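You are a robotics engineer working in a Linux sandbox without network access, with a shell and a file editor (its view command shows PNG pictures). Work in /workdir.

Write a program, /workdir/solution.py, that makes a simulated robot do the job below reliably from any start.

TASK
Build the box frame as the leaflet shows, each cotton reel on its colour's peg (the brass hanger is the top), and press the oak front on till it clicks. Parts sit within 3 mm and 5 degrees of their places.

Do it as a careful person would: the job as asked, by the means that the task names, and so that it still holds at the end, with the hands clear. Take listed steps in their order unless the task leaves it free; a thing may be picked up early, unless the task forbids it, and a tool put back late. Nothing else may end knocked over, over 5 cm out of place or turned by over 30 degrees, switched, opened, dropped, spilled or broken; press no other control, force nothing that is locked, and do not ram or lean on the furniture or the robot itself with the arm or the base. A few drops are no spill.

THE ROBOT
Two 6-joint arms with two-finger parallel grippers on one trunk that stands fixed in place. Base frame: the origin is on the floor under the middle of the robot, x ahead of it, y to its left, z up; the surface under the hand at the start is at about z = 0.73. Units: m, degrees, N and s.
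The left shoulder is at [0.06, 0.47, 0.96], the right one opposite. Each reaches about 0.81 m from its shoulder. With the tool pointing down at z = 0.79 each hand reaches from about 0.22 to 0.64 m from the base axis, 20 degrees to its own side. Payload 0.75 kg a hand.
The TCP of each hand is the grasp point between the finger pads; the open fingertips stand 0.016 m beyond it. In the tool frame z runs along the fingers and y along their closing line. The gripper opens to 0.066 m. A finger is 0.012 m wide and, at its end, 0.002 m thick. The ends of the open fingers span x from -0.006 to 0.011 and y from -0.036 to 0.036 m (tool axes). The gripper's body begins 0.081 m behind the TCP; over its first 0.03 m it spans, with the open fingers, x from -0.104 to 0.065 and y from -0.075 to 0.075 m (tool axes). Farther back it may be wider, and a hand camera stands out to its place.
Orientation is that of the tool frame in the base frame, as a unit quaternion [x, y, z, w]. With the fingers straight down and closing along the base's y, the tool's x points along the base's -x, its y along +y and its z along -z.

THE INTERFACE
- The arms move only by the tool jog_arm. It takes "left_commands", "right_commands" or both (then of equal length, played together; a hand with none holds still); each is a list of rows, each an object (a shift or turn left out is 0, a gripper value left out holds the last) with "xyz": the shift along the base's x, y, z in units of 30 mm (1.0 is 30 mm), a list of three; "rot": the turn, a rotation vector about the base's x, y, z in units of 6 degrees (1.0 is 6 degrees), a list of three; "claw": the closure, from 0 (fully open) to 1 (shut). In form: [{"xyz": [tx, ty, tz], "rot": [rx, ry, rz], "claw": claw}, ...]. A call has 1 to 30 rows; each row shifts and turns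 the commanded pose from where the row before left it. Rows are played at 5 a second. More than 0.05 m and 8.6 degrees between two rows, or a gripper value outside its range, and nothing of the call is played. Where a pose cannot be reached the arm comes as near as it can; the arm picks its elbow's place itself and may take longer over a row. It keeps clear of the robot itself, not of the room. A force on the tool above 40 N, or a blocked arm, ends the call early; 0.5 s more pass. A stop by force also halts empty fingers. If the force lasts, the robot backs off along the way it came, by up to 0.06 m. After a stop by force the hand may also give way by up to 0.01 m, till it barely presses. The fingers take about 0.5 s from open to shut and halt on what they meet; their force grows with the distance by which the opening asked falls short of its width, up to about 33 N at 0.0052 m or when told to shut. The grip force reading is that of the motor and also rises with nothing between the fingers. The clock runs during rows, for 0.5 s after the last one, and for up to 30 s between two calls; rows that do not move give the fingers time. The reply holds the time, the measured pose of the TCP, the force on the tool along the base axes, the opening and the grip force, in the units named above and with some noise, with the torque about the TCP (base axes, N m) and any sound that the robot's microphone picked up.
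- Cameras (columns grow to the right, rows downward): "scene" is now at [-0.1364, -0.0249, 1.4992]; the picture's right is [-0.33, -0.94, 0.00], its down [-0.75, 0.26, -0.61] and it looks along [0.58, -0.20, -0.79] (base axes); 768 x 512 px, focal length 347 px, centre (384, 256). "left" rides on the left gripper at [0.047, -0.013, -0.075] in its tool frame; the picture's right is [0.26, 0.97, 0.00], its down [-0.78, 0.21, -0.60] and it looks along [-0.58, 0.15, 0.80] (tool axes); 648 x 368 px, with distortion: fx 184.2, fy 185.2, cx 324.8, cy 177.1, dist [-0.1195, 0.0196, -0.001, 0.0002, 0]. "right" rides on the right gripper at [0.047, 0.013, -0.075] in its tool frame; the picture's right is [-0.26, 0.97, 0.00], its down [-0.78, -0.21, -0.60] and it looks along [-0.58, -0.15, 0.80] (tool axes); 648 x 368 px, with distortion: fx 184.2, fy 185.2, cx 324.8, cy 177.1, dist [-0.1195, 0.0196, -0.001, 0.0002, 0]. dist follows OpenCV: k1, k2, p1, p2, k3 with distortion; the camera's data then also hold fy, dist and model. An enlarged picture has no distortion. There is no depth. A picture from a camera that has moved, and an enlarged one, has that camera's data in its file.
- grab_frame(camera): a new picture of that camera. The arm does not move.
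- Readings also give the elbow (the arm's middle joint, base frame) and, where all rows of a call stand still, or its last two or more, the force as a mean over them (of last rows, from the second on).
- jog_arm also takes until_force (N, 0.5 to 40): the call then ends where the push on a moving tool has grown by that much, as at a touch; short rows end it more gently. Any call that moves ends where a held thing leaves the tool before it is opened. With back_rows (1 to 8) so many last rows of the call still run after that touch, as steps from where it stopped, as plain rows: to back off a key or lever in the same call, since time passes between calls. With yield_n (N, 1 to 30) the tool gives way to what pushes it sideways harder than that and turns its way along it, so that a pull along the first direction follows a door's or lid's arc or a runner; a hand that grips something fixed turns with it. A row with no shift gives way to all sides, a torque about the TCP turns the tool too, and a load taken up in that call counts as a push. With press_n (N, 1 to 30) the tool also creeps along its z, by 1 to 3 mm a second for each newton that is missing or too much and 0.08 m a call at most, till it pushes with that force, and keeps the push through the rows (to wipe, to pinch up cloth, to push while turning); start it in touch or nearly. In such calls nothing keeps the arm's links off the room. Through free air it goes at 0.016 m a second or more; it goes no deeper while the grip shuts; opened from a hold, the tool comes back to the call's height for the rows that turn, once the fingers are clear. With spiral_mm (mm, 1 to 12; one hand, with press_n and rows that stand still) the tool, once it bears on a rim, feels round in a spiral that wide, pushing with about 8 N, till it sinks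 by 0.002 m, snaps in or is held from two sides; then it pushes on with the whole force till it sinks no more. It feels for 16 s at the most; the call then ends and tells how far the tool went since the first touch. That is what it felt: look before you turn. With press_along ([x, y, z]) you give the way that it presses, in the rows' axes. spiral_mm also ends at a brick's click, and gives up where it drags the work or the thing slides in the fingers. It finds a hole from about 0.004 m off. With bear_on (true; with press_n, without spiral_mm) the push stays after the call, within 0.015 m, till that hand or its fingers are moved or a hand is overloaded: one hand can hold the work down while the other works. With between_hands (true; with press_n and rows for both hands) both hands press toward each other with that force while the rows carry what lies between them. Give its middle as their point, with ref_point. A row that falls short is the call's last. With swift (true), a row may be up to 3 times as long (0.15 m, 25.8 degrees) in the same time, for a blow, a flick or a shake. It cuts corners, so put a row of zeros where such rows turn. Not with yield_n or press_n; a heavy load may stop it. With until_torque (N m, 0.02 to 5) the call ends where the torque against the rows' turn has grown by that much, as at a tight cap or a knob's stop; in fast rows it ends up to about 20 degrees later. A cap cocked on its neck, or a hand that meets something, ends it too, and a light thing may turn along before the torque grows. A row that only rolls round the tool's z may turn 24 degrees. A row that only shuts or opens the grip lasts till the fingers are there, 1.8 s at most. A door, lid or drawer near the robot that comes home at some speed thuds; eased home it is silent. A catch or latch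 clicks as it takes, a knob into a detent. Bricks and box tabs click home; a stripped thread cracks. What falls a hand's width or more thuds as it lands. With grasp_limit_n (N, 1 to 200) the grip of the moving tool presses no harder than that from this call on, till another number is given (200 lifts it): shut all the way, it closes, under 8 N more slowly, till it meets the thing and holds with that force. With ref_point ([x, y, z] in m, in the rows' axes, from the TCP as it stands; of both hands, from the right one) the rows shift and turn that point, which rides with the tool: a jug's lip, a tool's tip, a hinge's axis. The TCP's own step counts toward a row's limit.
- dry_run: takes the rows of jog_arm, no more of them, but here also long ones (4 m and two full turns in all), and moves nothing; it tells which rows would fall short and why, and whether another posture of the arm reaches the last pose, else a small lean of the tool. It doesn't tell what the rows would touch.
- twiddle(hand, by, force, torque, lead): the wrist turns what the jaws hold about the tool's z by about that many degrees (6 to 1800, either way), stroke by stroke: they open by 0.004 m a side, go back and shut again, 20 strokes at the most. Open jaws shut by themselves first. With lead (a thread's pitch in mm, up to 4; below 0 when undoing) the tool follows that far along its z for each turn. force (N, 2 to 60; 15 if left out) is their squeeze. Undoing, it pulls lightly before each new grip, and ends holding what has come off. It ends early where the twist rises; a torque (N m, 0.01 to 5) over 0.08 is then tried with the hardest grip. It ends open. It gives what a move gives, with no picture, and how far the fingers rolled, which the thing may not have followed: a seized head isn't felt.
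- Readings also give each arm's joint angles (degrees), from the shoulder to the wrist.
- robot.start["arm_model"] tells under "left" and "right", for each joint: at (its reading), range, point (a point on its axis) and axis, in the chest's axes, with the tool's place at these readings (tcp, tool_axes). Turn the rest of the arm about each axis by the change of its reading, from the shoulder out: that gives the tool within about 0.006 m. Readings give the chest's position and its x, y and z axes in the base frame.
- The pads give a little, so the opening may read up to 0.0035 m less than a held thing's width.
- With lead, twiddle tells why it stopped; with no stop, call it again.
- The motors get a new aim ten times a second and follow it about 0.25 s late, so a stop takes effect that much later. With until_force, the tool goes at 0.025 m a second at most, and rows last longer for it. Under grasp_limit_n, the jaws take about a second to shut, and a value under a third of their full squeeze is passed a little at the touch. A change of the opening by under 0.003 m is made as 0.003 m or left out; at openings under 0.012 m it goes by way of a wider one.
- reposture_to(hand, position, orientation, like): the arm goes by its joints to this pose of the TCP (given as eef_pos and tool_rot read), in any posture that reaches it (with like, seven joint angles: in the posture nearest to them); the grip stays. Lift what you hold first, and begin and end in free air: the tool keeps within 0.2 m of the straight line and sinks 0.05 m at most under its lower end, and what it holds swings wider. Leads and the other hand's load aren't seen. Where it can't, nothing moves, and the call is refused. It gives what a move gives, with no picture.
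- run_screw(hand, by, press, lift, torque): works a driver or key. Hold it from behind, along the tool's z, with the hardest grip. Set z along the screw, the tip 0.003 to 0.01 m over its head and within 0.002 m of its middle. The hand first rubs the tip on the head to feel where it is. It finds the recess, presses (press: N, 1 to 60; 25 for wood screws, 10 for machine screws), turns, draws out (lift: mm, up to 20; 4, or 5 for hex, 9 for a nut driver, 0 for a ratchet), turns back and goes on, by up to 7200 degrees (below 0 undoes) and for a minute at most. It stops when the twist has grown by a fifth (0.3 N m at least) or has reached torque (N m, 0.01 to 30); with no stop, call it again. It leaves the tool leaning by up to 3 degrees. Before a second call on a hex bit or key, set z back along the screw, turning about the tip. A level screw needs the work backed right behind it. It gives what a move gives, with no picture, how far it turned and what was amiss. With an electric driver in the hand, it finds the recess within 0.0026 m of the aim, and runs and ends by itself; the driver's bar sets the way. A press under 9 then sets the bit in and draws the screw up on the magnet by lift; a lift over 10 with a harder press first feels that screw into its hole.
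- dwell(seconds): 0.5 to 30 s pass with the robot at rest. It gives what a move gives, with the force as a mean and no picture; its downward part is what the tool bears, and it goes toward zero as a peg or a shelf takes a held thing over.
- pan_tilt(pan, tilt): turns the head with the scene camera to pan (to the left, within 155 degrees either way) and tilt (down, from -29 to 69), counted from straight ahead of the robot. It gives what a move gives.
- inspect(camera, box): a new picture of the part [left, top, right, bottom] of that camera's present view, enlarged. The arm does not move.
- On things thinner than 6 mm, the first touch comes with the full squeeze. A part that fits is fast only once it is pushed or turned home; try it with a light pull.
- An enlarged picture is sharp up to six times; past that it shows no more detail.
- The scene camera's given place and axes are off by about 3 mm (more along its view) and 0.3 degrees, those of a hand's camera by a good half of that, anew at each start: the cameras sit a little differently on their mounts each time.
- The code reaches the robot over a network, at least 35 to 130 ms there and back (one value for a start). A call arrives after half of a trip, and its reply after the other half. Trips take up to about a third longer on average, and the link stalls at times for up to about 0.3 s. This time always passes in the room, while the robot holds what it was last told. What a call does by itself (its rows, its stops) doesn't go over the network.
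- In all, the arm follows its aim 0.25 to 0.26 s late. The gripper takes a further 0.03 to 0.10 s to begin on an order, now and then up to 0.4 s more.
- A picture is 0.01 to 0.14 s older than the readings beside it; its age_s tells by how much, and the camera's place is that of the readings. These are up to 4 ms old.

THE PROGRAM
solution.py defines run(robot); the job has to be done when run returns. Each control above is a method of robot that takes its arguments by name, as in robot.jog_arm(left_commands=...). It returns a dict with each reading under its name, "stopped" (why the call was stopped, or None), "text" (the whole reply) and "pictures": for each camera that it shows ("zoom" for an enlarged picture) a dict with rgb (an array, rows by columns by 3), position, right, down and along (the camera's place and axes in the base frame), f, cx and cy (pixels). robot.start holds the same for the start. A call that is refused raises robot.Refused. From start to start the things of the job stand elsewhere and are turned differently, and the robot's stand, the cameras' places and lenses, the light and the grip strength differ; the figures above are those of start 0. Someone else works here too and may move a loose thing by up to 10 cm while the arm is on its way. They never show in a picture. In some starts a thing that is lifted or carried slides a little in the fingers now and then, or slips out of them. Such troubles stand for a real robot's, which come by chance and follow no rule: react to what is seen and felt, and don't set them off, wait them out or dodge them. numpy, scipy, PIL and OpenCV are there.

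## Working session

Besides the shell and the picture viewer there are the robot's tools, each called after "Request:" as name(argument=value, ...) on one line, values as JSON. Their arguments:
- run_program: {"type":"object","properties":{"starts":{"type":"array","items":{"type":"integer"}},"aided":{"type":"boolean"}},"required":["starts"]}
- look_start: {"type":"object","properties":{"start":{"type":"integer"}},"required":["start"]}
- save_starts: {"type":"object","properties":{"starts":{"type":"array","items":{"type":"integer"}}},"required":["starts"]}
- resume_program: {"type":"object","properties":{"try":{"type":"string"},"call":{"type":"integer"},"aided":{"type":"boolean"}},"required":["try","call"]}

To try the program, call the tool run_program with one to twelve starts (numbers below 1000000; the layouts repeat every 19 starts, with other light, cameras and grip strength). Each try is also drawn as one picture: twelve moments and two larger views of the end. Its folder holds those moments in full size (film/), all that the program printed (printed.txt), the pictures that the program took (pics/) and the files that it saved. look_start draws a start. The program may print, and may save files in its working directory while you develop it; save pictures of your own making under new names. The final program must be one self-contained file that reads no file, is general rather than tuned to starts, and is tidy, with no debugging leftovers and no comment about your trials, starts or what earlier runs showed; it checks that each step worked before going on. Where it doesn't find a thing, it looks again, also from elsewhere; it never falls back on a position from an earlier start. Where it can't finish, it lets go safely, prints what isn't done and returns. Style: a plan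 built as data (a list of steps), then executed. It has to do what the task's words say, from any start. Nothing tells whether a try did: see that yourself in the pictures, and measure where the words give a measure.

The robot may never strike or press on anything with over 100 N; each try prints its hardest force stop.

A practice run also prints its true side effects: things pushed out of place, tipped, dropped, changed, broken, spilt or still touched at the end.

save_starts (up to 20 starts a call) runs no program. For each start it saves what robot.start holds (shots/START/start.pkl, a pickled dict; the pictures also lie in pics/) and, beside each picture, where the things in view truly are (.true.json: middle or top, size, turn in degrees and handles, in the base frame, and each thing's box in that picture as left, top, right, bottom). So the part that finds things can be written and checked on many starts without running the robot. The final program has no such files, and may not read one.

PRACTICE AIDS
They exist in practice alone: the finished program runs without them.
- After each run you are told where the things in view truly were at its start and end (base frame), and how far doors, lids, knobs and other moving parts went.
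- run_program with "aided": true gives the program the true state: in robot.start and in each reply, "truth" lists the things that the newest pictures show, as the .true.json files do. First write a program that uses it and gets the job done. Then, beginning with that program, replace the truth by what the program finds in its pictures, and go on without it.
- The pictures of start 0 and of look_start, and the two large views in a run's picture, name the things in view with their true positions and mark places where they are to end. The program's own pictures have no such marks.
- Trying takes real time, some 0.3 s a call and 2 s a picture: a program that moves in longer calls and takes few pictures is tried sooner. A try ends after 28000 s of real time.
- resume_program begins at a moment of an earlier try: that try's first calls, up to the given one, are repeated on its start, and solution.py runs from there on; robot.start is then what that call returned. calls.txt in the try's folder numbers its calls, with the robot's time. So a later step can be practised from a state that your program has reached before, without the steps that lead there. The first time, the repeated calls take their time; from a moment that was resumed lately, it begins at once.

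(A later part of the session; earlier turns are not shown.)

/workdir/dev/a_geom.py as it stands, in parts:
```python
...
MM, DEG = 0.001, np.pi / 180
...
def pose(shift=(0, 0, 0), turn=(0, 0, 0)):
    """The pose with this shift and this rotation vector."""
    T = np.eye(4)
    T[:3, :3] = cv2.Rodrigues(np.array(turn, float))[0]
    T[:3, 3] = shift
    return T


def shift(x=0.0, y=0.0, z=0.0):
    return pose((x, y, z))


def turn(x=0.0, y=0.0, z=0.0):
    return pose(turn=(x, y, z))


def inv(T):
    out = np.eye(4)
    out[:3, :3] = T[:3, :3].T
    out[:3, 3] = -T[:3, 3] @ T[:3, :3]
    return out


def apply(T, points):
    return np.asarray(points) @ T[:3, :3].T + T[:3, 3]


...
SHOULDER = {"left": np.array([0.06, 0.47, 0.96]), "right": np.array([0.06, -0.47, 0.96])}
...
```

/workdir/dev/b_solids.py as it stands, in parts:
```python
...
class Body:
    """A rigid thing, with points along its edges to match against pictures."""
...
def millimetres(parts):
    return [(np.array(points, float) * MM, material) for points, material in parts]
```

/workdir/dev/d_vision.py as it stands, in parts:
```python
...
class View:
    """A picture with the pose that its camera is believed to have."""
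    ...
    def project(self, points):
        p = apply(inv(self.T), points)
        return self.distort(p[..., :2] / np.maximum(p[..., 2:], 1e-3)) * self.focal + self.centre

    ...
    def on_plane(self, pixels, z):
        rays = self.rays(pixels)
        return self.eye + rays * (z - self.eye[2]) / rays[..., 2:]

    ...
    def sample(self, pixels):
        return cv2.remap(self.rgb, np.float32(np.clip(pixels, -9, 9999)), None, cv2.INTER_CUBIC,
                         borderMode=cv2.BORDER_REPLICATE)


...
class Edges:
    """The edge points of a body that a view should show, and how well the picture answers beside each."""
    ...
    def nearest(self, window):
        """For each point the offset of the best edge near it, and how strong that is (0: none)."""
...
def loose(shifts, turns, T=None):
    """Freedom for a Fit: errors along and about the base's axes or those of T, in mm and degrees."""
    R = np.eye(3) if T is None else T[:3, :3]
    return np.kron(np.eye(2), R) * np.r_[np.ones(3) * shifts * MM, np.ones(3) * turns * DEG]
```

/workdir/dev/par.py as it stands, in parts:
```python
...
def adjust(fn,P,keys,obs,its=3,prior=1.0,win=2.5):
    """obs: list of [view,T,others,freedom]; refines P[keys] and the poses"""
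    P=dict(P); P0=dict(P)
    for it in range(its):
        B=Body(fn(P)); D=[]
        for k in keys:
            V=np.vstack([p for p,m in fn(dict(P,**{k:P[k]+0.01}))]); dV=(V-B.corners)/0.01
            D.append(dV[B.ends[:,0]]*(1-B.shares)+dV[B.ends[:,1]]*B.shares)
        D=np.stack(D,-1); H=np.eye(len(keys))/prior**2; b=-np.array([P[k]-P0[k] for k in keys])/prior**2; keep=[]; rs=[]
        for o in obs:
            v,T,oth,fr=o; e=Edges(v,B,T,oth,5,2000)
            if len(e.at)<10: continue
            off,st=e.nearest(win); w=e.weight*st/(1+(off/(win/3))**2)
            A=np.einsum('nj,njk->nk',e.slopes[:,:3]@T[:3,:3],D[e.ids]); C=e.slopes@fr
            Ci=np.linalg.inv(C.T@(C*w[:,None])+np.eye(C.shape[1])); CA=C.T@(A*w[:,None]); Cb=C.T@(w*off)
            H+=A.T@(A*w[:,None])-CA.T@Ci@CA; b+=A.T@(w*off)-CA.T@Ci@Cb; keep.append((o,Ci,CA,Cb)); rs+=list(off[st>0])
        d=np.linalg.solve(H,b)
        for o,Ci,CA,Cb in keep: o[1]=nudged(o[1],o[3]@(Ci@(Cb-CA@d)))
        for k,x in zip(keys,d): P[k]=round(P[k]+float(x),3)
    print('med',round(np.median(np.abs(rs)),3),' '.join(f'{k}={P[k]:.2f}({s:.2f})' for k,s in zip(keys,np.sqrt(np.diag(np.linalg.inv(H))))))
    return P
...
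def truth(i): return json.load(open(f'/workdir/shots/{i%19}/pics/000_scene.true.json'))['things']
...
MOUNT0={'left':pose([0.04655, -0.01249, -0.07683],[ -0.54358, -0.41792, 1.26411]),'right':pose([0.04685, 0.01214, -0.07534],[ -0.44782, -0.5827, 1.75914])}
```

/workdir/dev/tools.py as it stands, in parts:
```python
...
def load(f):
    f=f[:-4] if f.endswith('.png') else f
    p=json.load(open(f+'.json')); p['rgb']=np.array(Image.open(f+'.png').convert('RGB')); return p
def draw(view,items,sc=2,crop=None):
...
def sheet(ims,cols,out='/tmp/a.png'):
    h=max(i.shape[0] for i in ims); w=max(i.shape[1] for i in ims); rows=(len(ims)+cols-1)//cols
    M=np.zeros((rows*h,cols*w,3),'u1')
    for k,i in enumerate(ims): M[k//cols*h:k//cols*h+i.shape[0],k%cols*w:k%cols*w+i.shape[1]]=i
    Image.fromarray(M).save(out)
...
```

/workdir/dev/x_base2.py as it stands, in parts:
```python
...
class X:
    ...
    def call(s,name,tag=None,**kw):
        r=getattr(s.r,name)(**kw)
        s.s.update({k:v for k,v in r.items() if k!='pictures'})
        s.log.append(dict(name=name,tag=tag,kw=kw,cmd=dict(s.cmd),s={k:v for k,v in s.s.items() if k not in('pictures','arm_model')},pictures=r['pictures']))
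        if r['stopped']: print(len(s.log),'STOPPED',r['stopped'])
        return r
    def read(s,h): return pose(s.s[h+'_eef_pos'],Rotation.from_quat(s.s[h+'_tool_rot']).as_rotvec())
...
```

View /tmp/a.png

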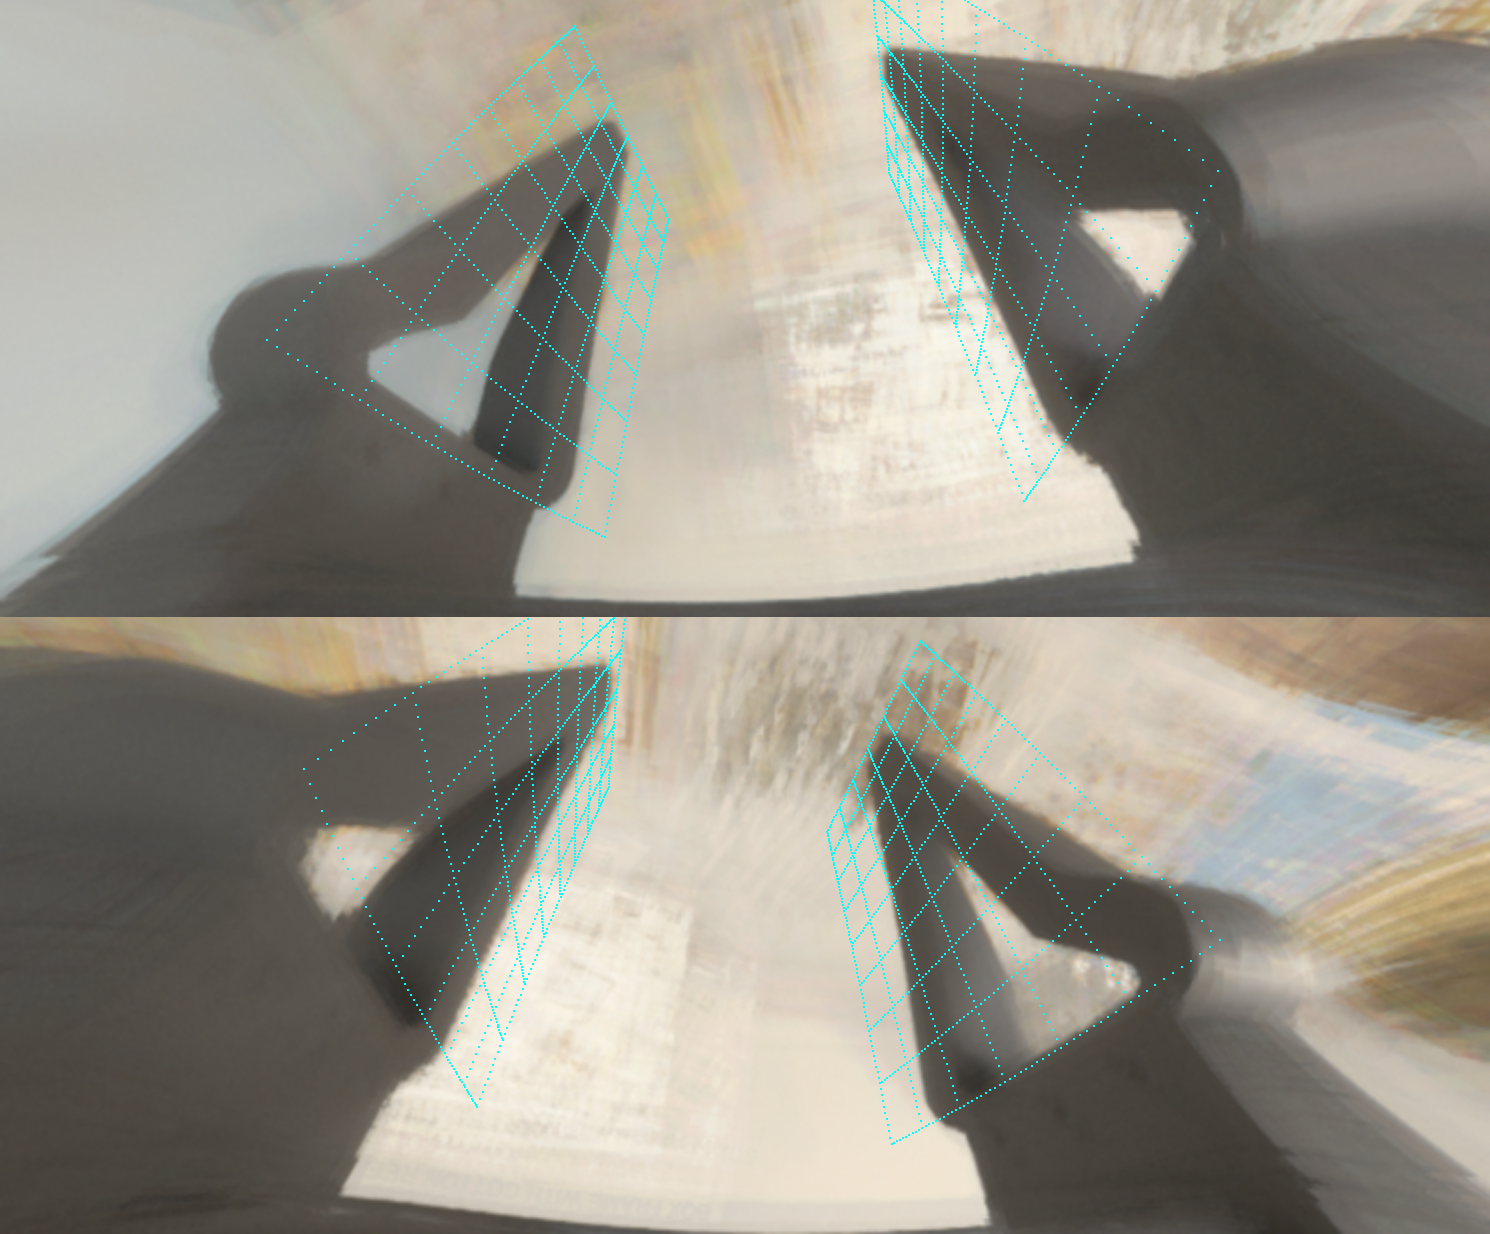

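```bash
cd /workdir; cat > /tmp/c6.py <<'EOF'
exec(open('/workdir/dev/tools.py').read())
def fn(P,w):
    g=lambda k:P[k]; h=w*500+g('o')
    return millimetres([([(x,sg*(h+y),z) for x,y,z in [(g('x0'),0,g('z')),(g('x1'),0,g('z')),(g('x0'),g('t0'),g('z')),(g('x1'),g('t0'),g('z')),(g('X0'),g('i'),-40),(g('X1'),g('i'),-40),(g('X0'),g('t1'),-40),(g('X1'),g('t1'),-40)]],'robot') for sg in (-1,1)])
P=dict(x0=-2,x1=5,t0=2,X0=-19,X1=24,t1=20,i=0,z=17,o=0); P0=dict(P); keys=list(P)
obs=[]; prior={}
for i in range(20):
    s=pickle.load(open(f'/workdir/shots/{i}/start.pkl','rb'))
    for h in SHOULDER: obs.append(((i,h),s['pictures'][h],s[h+'_gripper_width'])); prior[i,h]=(np.zeros(3),1.5)
for s in (5,3,18):
    for l in pickle.load(open(f'/workdir/runs/006_start{s}/log.pkl','rb'))[::3]:
        if l['tag']=='cal': h=l['kw']['camera']; obs.append(((s,h),l['pictures'][h],l['s'][h+'_gripper_width']))
print(sorted(set(round(o[2],3) for o in obs)))
est={(5,'right'):[0.2,-2,-1.85],(5,'left'):[.4,-1.3,0],(3,'right'):[-1.4,-.75,1.9],(3,'left'):[-.55,1.4,1.15],(18,'right'):[1.9,-1.5,-3.25],(18,'left'):[-1.55,.6,-2.3]}
H0=shift(z=1.0)@turn(y=np.pi); m={k:np.zeros(3) for k in prior}; ks=list(m); n=len(keys)
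for k,p,w in obs[:40]:
    f=Fit(View(p,H0@MOUNT0[k[1]]),Body(fn(P,w),1.5*MM),H0,loose(1.7,.01)); m[k]=(inv(H0)@f.T)[:3,3]*1000
for it,win in enumerate((6,5,4,3,2,2,2)):
    H=np.diag(np.r_[[1/9]*n,[1/1.5**2]*(3*len(ks))]); b=-H@np.r_[[P[k]-P0[k] for k in keys],np.concatenate([m[k] for k in ks])]; rs=[]; ims=[]
    for k,p,w in obs:
        B=Body(fn(P,w),1.5*MM); v=View(p,H0@MOUNT0[k[1]]); T=H0@shift(*m[k]*MM); e=Edges(v,B,T,[],7); off,st=e.nearest(win); wt=e.weight*st/(1+(off/(win/3))**2)*(B.points[e.ids,2]>-0.036)
        A=np.zeros((len(off),len(b)))
        for j,kk in enumerate(keys):
            dV=(np.vstack([p for p,_ in fn(dict(P,**{kk:P[kk]+0.01}),w)])-B.corners)/0.01; A[:,j]=((e.slopes[:,:3]@T[:3,:3])*(dV[B.ends[:,0]]*(1-B.shares)+dV[B.ends[:,1]]*B.shares)[e.ids]).sum(1)
        j=n+3*ks.index(k); A[:,j:j+3]=e.slopes[:,:3]@T[:3,:3]*MM; H+=A.T@(A*wt[:,None]); b+=A.T@(wt*off); rs+=list(off[wt>0])
    d=np.linalg.solve(H,b)
    for j,kk in enumerate(keys): P[kk]+=d[j]
    for j,k in enumerate(ks): m[k]+=d[n+3*j:n+3*j+3]
print(np.median(np.abs(rs)),' '.join(f'{k}={P[k]:.2f}({s:.2f})' for k,s in zip(keys,np.sqrt(np.diag(np.linalg.inv(H))))))
for k in est: print(k,est[k],-m[k]@MOUNT0[k[1]][:3,:3])
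for h in SHOULDER: A=np.array([-m[k]@MOUNT0[h][:3,:3] for k in ks if k[1]==h]); print(h,A.mean(0),A.std(0))
EOF
time python3 /tmp/c6.py
```

```text
[0.006, 0.007, 0.026, 0.027, 0.039, 0.04, 0.066]
0.12805811987363278 x0=-2.06(0.25) x1=7.82(0.24) t0=1.76(0.13) X0=-21.81(0.27) X1=18.99(0.24) t1=26.05(0.17) i=5.43(0.06) z=15.71(0.26) o=0.08(0.03)
(5, 'right') [0.2, -2, -1.85] [ 0.28 -0.77 -2.57]
(5, 'left') [0.4, -1.3, 0] [ 0.81 -2.4   0.72]
(3, 'right') [-1.4, -0.75, 1.9] [-1.47  2.51 -1.04]
(3, 'left') [-0.55, 1.4, 1.15] [-0.81 -0.55  1.95]
(18, 'right') [1.9, -1.5, -3.25] [ 2.01 -0.35 -4.25]
(18, 'left') [-1.55, 0.6, -2.3] [-0.78 -0.06 -0.88]
left [ 0.18 -0.45  0.91] [0.78 1.37 1.97]
right [-0.09  0.47 -0.93] [1.32 1.15 2.11]
real	0m8.756s
user	0m16.799s
sys	0m0.274s
```

```bash
cd /workdir; python3 - <<'EOF'
s=open('/tmp/c6.py').read()
a=s.index('def fn'); b=s.index('obs=[]')
s=s[:a]+'''def fn(P,w):
    out=[]
    for sg,n in ((-1,'a'),(1,'b')):
        g=lambda k:P[k]+P[k+n]; h=w*500+g('o')
        out.append(([(x,sg*(h+y),z) for x,y,z in [(g('x0'),0,g('z')),(g('x1'),0,g('z')),(g('x0'),g('t0'),g('z')),(g('x1'),g('t0'),g('z')),(g('X0'),g('i'),-40),(g('X1'),g('i'),-40),(g('X0'),g('t1'),-40),(g('X2'),g('t1'),-40)]],'robot'))
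    return millimetres(out)
P=dict(x0=-2,x1=7,t0=2,X0=-19,X1=24,X2=24.5,t1=15,i=0,z=16,o=0); P.update({k+n:0 for k in P for n in 'ab'}); P0=dict(P); keys=list(P)
'''+s[b:]
s=s.replace('[1/9]*n','[1/9]*10+[1/1]*20')
s=s.replace("rs+=list(off[wt>0])","rs+=list(off[wt>0]); ims+=[draw(v,[e],2,(130,100,520,300))] if k[0]==3 and it==6 else []")
s+="\nsheet([ims[k] for k in (0,1,2,3,-1,-2)],2)"
open('/tmp/c6.py','w').write(s)
EOF
python3 /tmp/c6.py
```

```text
[0.006, 0.007, 0.026, 0.027, 0.039, 0.04, 0.066]
0.14533486900354478 x0=-2.10(0.73) x1=7.60(0.73) t0=1.97(0.70) X0=-21.66(0.73) X1=24.90(0.73) X2=19.35(0.73) t1=25.33(0.72) i=5.12(0.69) z=15.83(0.73) o=0.07(0.69) x0a=-0.08(0.69) x0b=0.07(0.69) x1a=-0.08(0.69) x1b=0.15(0.69) t0a=-0.05(0.70) t0b=0.05(0.70) X0a=-0.26(0.70) X0b=-0.04(0.70) X1a=1.02(0.69) X1b=-0.92(0.69) X2a=-0.23(0.69) X2b=-0.34(0.69) t1a=0.49(0.71) t1b=0.66(0.71) ia=0.28(0.69) ib=0.28(0.69) za=0.19(0.70) zb=-0.20(0.70) oa=0.12(0.72) ob=-0.11(0.72)
(5, 'right') [0.2, -2, -1.85] [ 0.17 -0.87 -2.3 ]
(5, 'left') [0.4, -1.3, 0] [ 0.71 -2.38  0.73]
(3, 'right') [-1.4, -0.75, 1.9] [-1.52  2.52 -0.89]
(3, 'left') [-0.55, 1.4, 1.15] [-0.88 -0.56  1.97]
(18, 'right') [1.9, -1.5, -3.25] [ 1.92 -0.43 -3.99]
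(18, 'left') [-1.55, 0.6, -2.3] [-0.86 -0.07 -0.86]
left [ 0.12 -0.41  0.67] [0.79 1.3  2.12]
right [-0.13  0.45 -0.75] [1.31 1.16 2.1 ]
```

View /tmp/a.png

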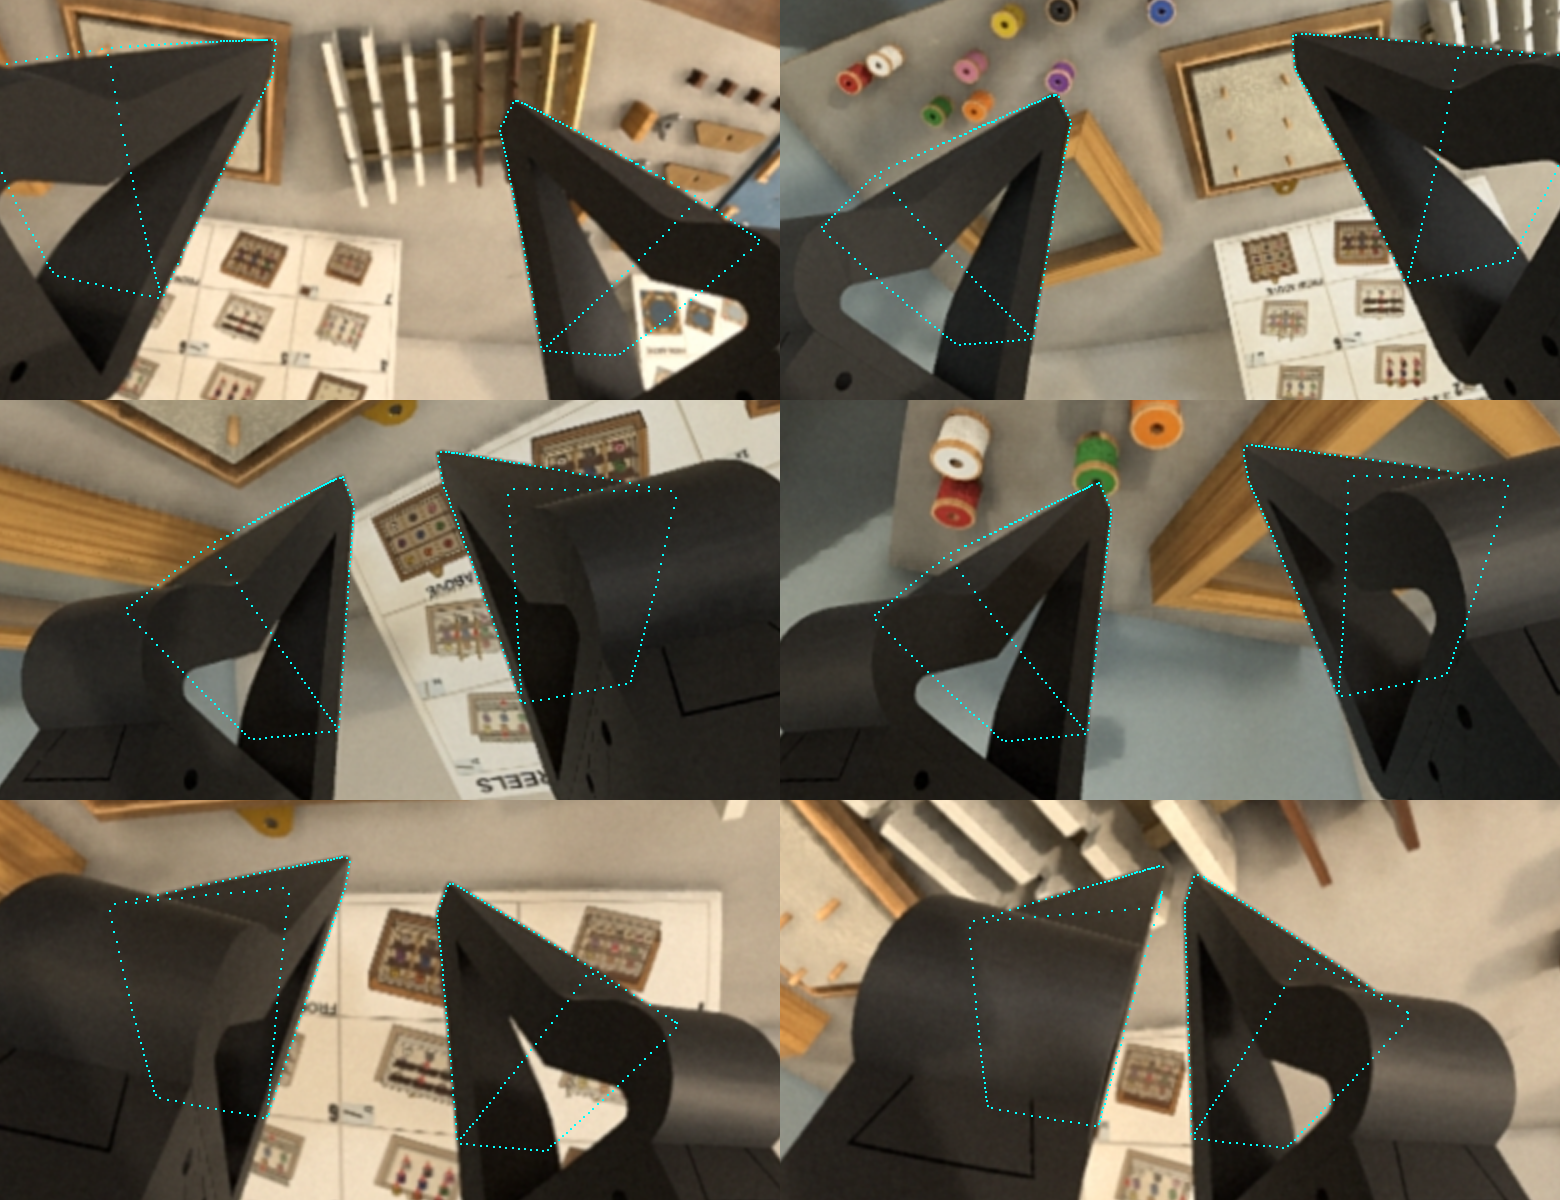

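```bash
cd /workdir; cat > /tmp/t.py <<'EOF'
exec(open('/workdir/dev/tools.py').read())
np.set_printoptions(precision=3)
v=View(load('/workdir/runs/003_start0/pics/004_zoom')); uv=np.array([(117,403),(646,465),(692,58),(120,10)])
def res(p):
    T=pose((p[0],p[1],0.731),(0,0,p[2]))@turn(y=p[3]); return (v.project(apply(T,[[0,p[4]/2,0],[0,-p[4]/2,0],[0,-p[4]/2,p[5]],[0,p[4]/2,p[5]]]))-uv).ravel()
s=least_squares(res,[.65,0,0,.3,.4,.3]); print(s.x,s.x[2:4]/DEG,s.fun)
v=View(load('/workdir/shots/0/pics/000_scene'))
for z in (0.73,0.80,0.833): print(z,v.on_plane([(732,456),(0,457),(400,324),(630,511)],z)[:,:2].tolist())
ims=[]
L=pickle.load(open(f'/workdir/runs/006_start18/log.pkl','rb')); c=[l for l in L if l['tag']=='cal']
c.sort(key=lambda l:l['pictures'][l['kw']['camera']]['along'][0]+2*l['pictures'][l['kw']['camera']]['position'][0])
e=v.on_plane([(400,324)],0.73)[0]
for l in [x for x in c if x['kw']['camera']=='right'][:1]+[x for x in c if x['kw']['camera']=='left'][:1]:
    w=View(l['pictures'][l['kw']['camera']]); P=np.array([[v.on_plane([(400,324)],z)[0,0],y,z] for z in (0.73,0.78,0.833) for y in np.arange(-.6,.6,.005)]); P=P[(P-w.eye)@w.T[:3,2]>0.05]
    ims.append(draw(w,[w.project(P)],1.1))
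sheet(ims,2)
for i in range(19):
    p=pickle.load(open(f'shots/{i}/start.pkl','rb'))['pictures']['scene']; w=View(p); ys=np.arange(-0.45,-0.9,-0.003); out=[]
    for x in (0.35,0.45,0.6,0.75):
        c=w.sample(w.project(np.stack(np.broadcast_arrays(x,ys,0.73),-1))[None])[0]; b=np.log(c[:,2]/c[:,0]); d=(b[4:]-b[:-4])*(ys[2:-2]<truth(i)[9]['centre'][1]-0.06); out.append(ys[2+d.argmax()])
    print(i,np.array(out),min(t['centre'][1] for t in truth(i)),end=' | ')
EOF
python3 /tmp/t.py
```

```text
[ 0.635  0.016 -0.249  0.52   0.419  0.3  ] [-14.247  29.817] [-0.011  0.093 -0.23  -0.116  0.225 -0.012 -0.003  0.039]
0.73 [[-0.2620393691073775, -0.6965847559003113], [0.2075978137654165, 0.6404536377379384], [0.21383034939051607, -0.1909690565870631], [-0.26483979802897906, -0.4464146260827441]]
0.8 [[-0.2506057291730088, -0.6354589980830703], [0.17629276051063344, 0.5799040347196652], [0.18195811270651172, -0.17585616792209374], [-0.2531513088687755, -0.4080552607346004]]
0.833 [[-0.2452155846325207, -0.6066425693977996], [0.1615346639762357, 0.5513592218681937], [0.16693262969833825, -0.1687315204086082], [-0.24764102112182246, -0.38997155992761845]]
0 [-0.708 -0.708 -0.708 -0.708] -0.586 | 1 [-0.657 -0.657 -0.657 -0.654] -0.506 | 2 [-0.642 -0.642 -0.642 -0.642] -0.517 | 3 [-0.654 -0.654 -0.654 -0.654] -0.506 | 4 [-0.663 -0.663 -0.663 -0.663] -0.488 | 5 [-0.657 -0.657 -0.657 -0.657] -0.527 | 6 [-0.651 -0.651 -0.651 -0.648] -0.5 | 7 [-0.699 -0.696 -0.696 -0.696] -0.564 | 8 [-0.702 -0.702 -0.702 -0.699] -0.549 | 9 [-0.654 -0.654 -0.534 -0.657] -0.473 | 10 [-0.651 -0.651 -0.654 -0.654] -0.506 | 11 [-0.657 -0.657 -0.657 -0.657] -0.468 | 12 [-0.66  -0.66  -0.657 -0.66 ] -0.512 | 13 [-0.702 -0.591 -0.603 -0.702] -0.522 | 14 [-0.651 -0.651 -0.651 -0.651] -0.531 | 15 [-0.648 -0.54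  -0.534 -0.651] -0.462 | 16 [-0.648 -0.648 -0.648 -0.648] -0.49 | 17 [-0.753 -0.645 -0.654 -0.726] -0.561 | 18 [-0.657 -0.657 -0.657 -0.657] -0.554 | 
```

View /tmp/a.png

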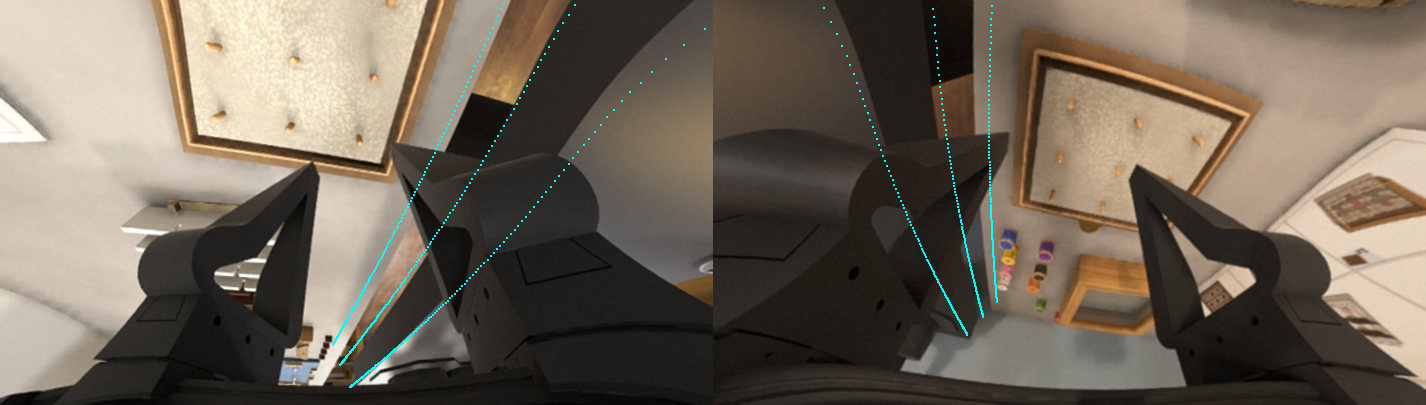

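```bash
cd /workdir; ls -la . dev runs; cat dev/a_geom.py
```

```text
.:
total 40
drwxr-xr-x  7 agent agent 4096 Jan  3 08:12 .
drwxr-xr-x 22 root  root  4096 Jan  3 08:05 ..
drwxr-xr-x  2 agent agent 4096 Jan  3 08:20 dev
drwxr-xr-x  2 agent agent 4096 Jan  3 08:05 pics
drwxr-xr-x 12 agent agent 4096 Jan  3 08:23 runs
drwxr-xr-x 22 agent agent 4096 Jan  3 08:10 shots
-rw-r--r--  1 agent agent 8238 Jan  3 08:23 solution.py
drwxr-xr-x  3 agent agent 4096 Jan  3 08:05 start0

dev:
total 60
drwxr-xr-x 2 agent agent 4096 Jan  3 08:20 .
drwxr-xr-x 7 agent agent 4096 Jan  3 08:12 ..
-rw-r--r-- 1 agent agent 4295 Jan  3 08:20 a_geom.py
-rw-r--r-- 1 agent agent 5222 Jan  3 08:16 b_solids.py
-rw-r--r-- 1 agent agent 9510 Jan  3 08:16 d_vision.py
-rwxr-xr-x 1 agent agent  572 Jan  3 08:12 mont.py
-rw-r--r-- 1 agent agent 5948 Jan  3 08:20 par.py
-rw-r--r-- 1 agent agent 1706 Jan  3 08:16 tools.py
-rw-r--r-- 1 agent agent 2439 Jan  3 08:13 x_base.py
-rw-r--r-- 1 agent agent 1917 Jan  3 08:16 x_base2.py

runs:
total 48
drwxr-xr-x 12 agent agent 4096 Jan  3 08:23 .
drwxr-xr-x  7 agent agent 4096 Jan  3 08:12 ..
drwxr-xr-x  3 agent agent 4096 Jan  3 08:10 002_start1
drwxr-xr-x  4 agent agent 4096 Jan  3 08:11 003_start0
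drwxr-xr-x  4 agent agent 4096 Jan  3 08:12 004_start0
drwxr-xr-x  4 agent agent 4096 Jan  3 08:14 005_start0
drwxr-xr-x  4 agent agent 4096 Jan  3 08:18 006_start18
drwxr-xr-x  4 agent agent 4096 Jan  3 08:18 006_start3
drwxr-xr-x  4 agent agent 4096 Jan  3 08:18 006_start5
drwxr-xr-x  4 agent agent 4096 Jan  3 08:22 007_start24
drwxr-xr-x  4 agent agent 4096 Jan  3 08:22 007_start3
drwxr-xr-x  4 agent agent 4096 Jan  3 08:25 008_start3
import itertools

import cv2
import numpy as np
from scipy.ndimage import gaussian_filter1d, maximum_filter1d
from scipy.optimize import least_squares
from scipy.spatial import ConvexHull
from scipy.spatial.transform import Rotation

MM, DEG = 0.001, np.pi / 180
TABLE = 0.73
UP = np.array([0.0, 0.0, 1.0])


# ---------------------------------------------------------------- poses (4 x 4 matrices)

def pose(shift=(0, 0, 0), turn=(0, 0, 0)):
    """The pose with this shift and this rotation vector."""
    T = np.eye(4)
    T[:3, :3] = cv2.Rodrigues(np.array(turn, float))[0]
    T[:3, 3] = shift
    return T


def shift(x=0.0, y=0.0, z=0.0):
    return pose((x, y, z))


def turn(x=0.0, y=0.0, z=0.0):
    return pose(turn=(x, y, z))


def inv(T):
    out = np.eye(4)
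    out[:3, :3] = T[:3, :3].T
    out[:3, 3] = -T[:3, 3] @ T[:3, :3]
    return out


def apply(T, points):
    return np.asarray(points) @ T[:3, :3].T + T[:3, 3]


def norm(v):
    return np.linalg.norm(v, axis=-1)


def unit(v):
    return v / np.maximum(norm(v), 1e-12)[..., None]


def nudged(T, step):
    """T shifted by step[:3] and turned about its own origin by step[3:], both in the outer frame."""
    out = pose(turn=step[3:]) @ T
    out[:3, 3] = T[:3, 3] + step[:3]
    return out


def step_between(A, B):
    """The step with nudged(A, step) == B."""
    return np.r_[B[:3, 3] - A[:3, 3], Rotation.from_matrix(B[:3, :3] @ A[:3, :3].T).as_rotvec()]


def yaw_of(T):
    return np.arctan2(T[1, 0], T[0, 0])


def level(T, z):
    """T set upright at the height z."""
    return pose((T[0, 3], T[1, 3], z), (0, 0, yaw_of(T)))


# ---------------------------------------------------------------- the arms' kinematics

UPPER_ARM, FOREARM, HAND, ELBOW_BEND = 0.3061, 0.3002, 0.2001, 11.16 * DEG
SHOULDER = {"left": np.array([0.06, 0.47, 0.96]), "right": np.array([0.06, -0.47, 0.96])}
JOINT_SIGN = {"left": np.array([-1, 1, 1, -1, 1, -1]), "right": np.ones(6)}
JOINT_LOW = np.array([-175, -104, 2, -175, -105, -175]) * DEG
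JOINT_HIGH = np.array([175, 70, 178, 175, 126, 175]) * DEG


def joint_frames(side, q):
    """The frames of the six links, each at its joint, and of the tool."""
    waist = pose(SHOULDER[side], (0, 0, q[0]))
    upper = waist @ turn(y=q[1] + ELBOW_BEND)
    fore = upper @ pose((0, 0, UPPER_ARM), (0, q[2] - ELBOW_BEND, 0))
    roll = fore @ pose((0, 0, FOREARM), (0, 0, q[3]))
    wrist = roll @ turn(y=q[4])
    hand = wrist @ turn(z=q[5])
    return [waist, upper, fore, roll, wrist, hand, hand @ shift(z=HAND)]


def forward(side, q):
    return joint_frames(side, q)[-1]


def jacobian(side, q):
    frames = joint_frames(side, q)
    axes = np.array([F[:3, k] for F, k in zip(frames, (2, 1, 1, 2, 1, 2))])
    levers = frames[-1][:3, 3] - np.array([F[:3, 3] for F in frames[:6]])
    return np.hstack([np.cross(axes, levers), axes]).T


def inverse(side, T, near=None):
    """Joint angles (elbow up) for a tool pose, or None beyond the reach; the limits are not checked."""
    x, y, z = T[:3, 3] - HAND * T[:3, 2] - SHOULDER[side]
    bend = (x * x + y * y + z * z - UPPER_ARM ** 2 - FOREARM ** 2) / (2 * UPPER_ARM * FOREARM)
    if abs(bend) > 1:
        return None
    bend = np.arccos(bend)
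    lean = np.arctan2(np.hypot(x, y), z) - np.arctan2(FOREARM * np.sin(bend), UPPER_ARM + FOREARM * np.cos(bend))
    waist = np.arctan2(y, x)
    W = (turn(z=waist) @ turn(y=lean + bend))[:3, :3].T @ T[:3, :3]
    q = np.array([waist, lean - ELBOW_BEND, bend + ELBOW_BEND, np.arctan2(W[1, 2], W[0, 2]),
                  np.arccos(np.clip(W[2, 2], -1, 1)), np.arctan2(W[2, 1], -W[2, 0])])
    if near is not None:
        q += np.round((near - q) / (2 * np.pi)) * 2 * np.pi
    return q


def read_joints(side, reading):
    """The joint angles that agree best with the coarse angles and the fine position in a reading."""
    q = np.delete(reading[side + "_joint angles"], 2) * DEG * JOINT_SIGN[side]
    T = pose(reading[side + "_eef_pos"], Rotation.from_quat(reading[side + "_tool_rot"]).as_rotvec())
    weight = np.repeat([1 / (0.04 * MM), 1 / (0.06 * DEG), 1 / (0.05 * DEG)], [3, 3, 6])
    slopes = np.vstack([jacobian(side, q), np.eye(6)]) * weight[:, None]
    return q + np.linalg.lstsq(slopes, np.r_[step_between(forward(side, q), T), np.zeros(6)] * weight, rcond=None)[0]
```

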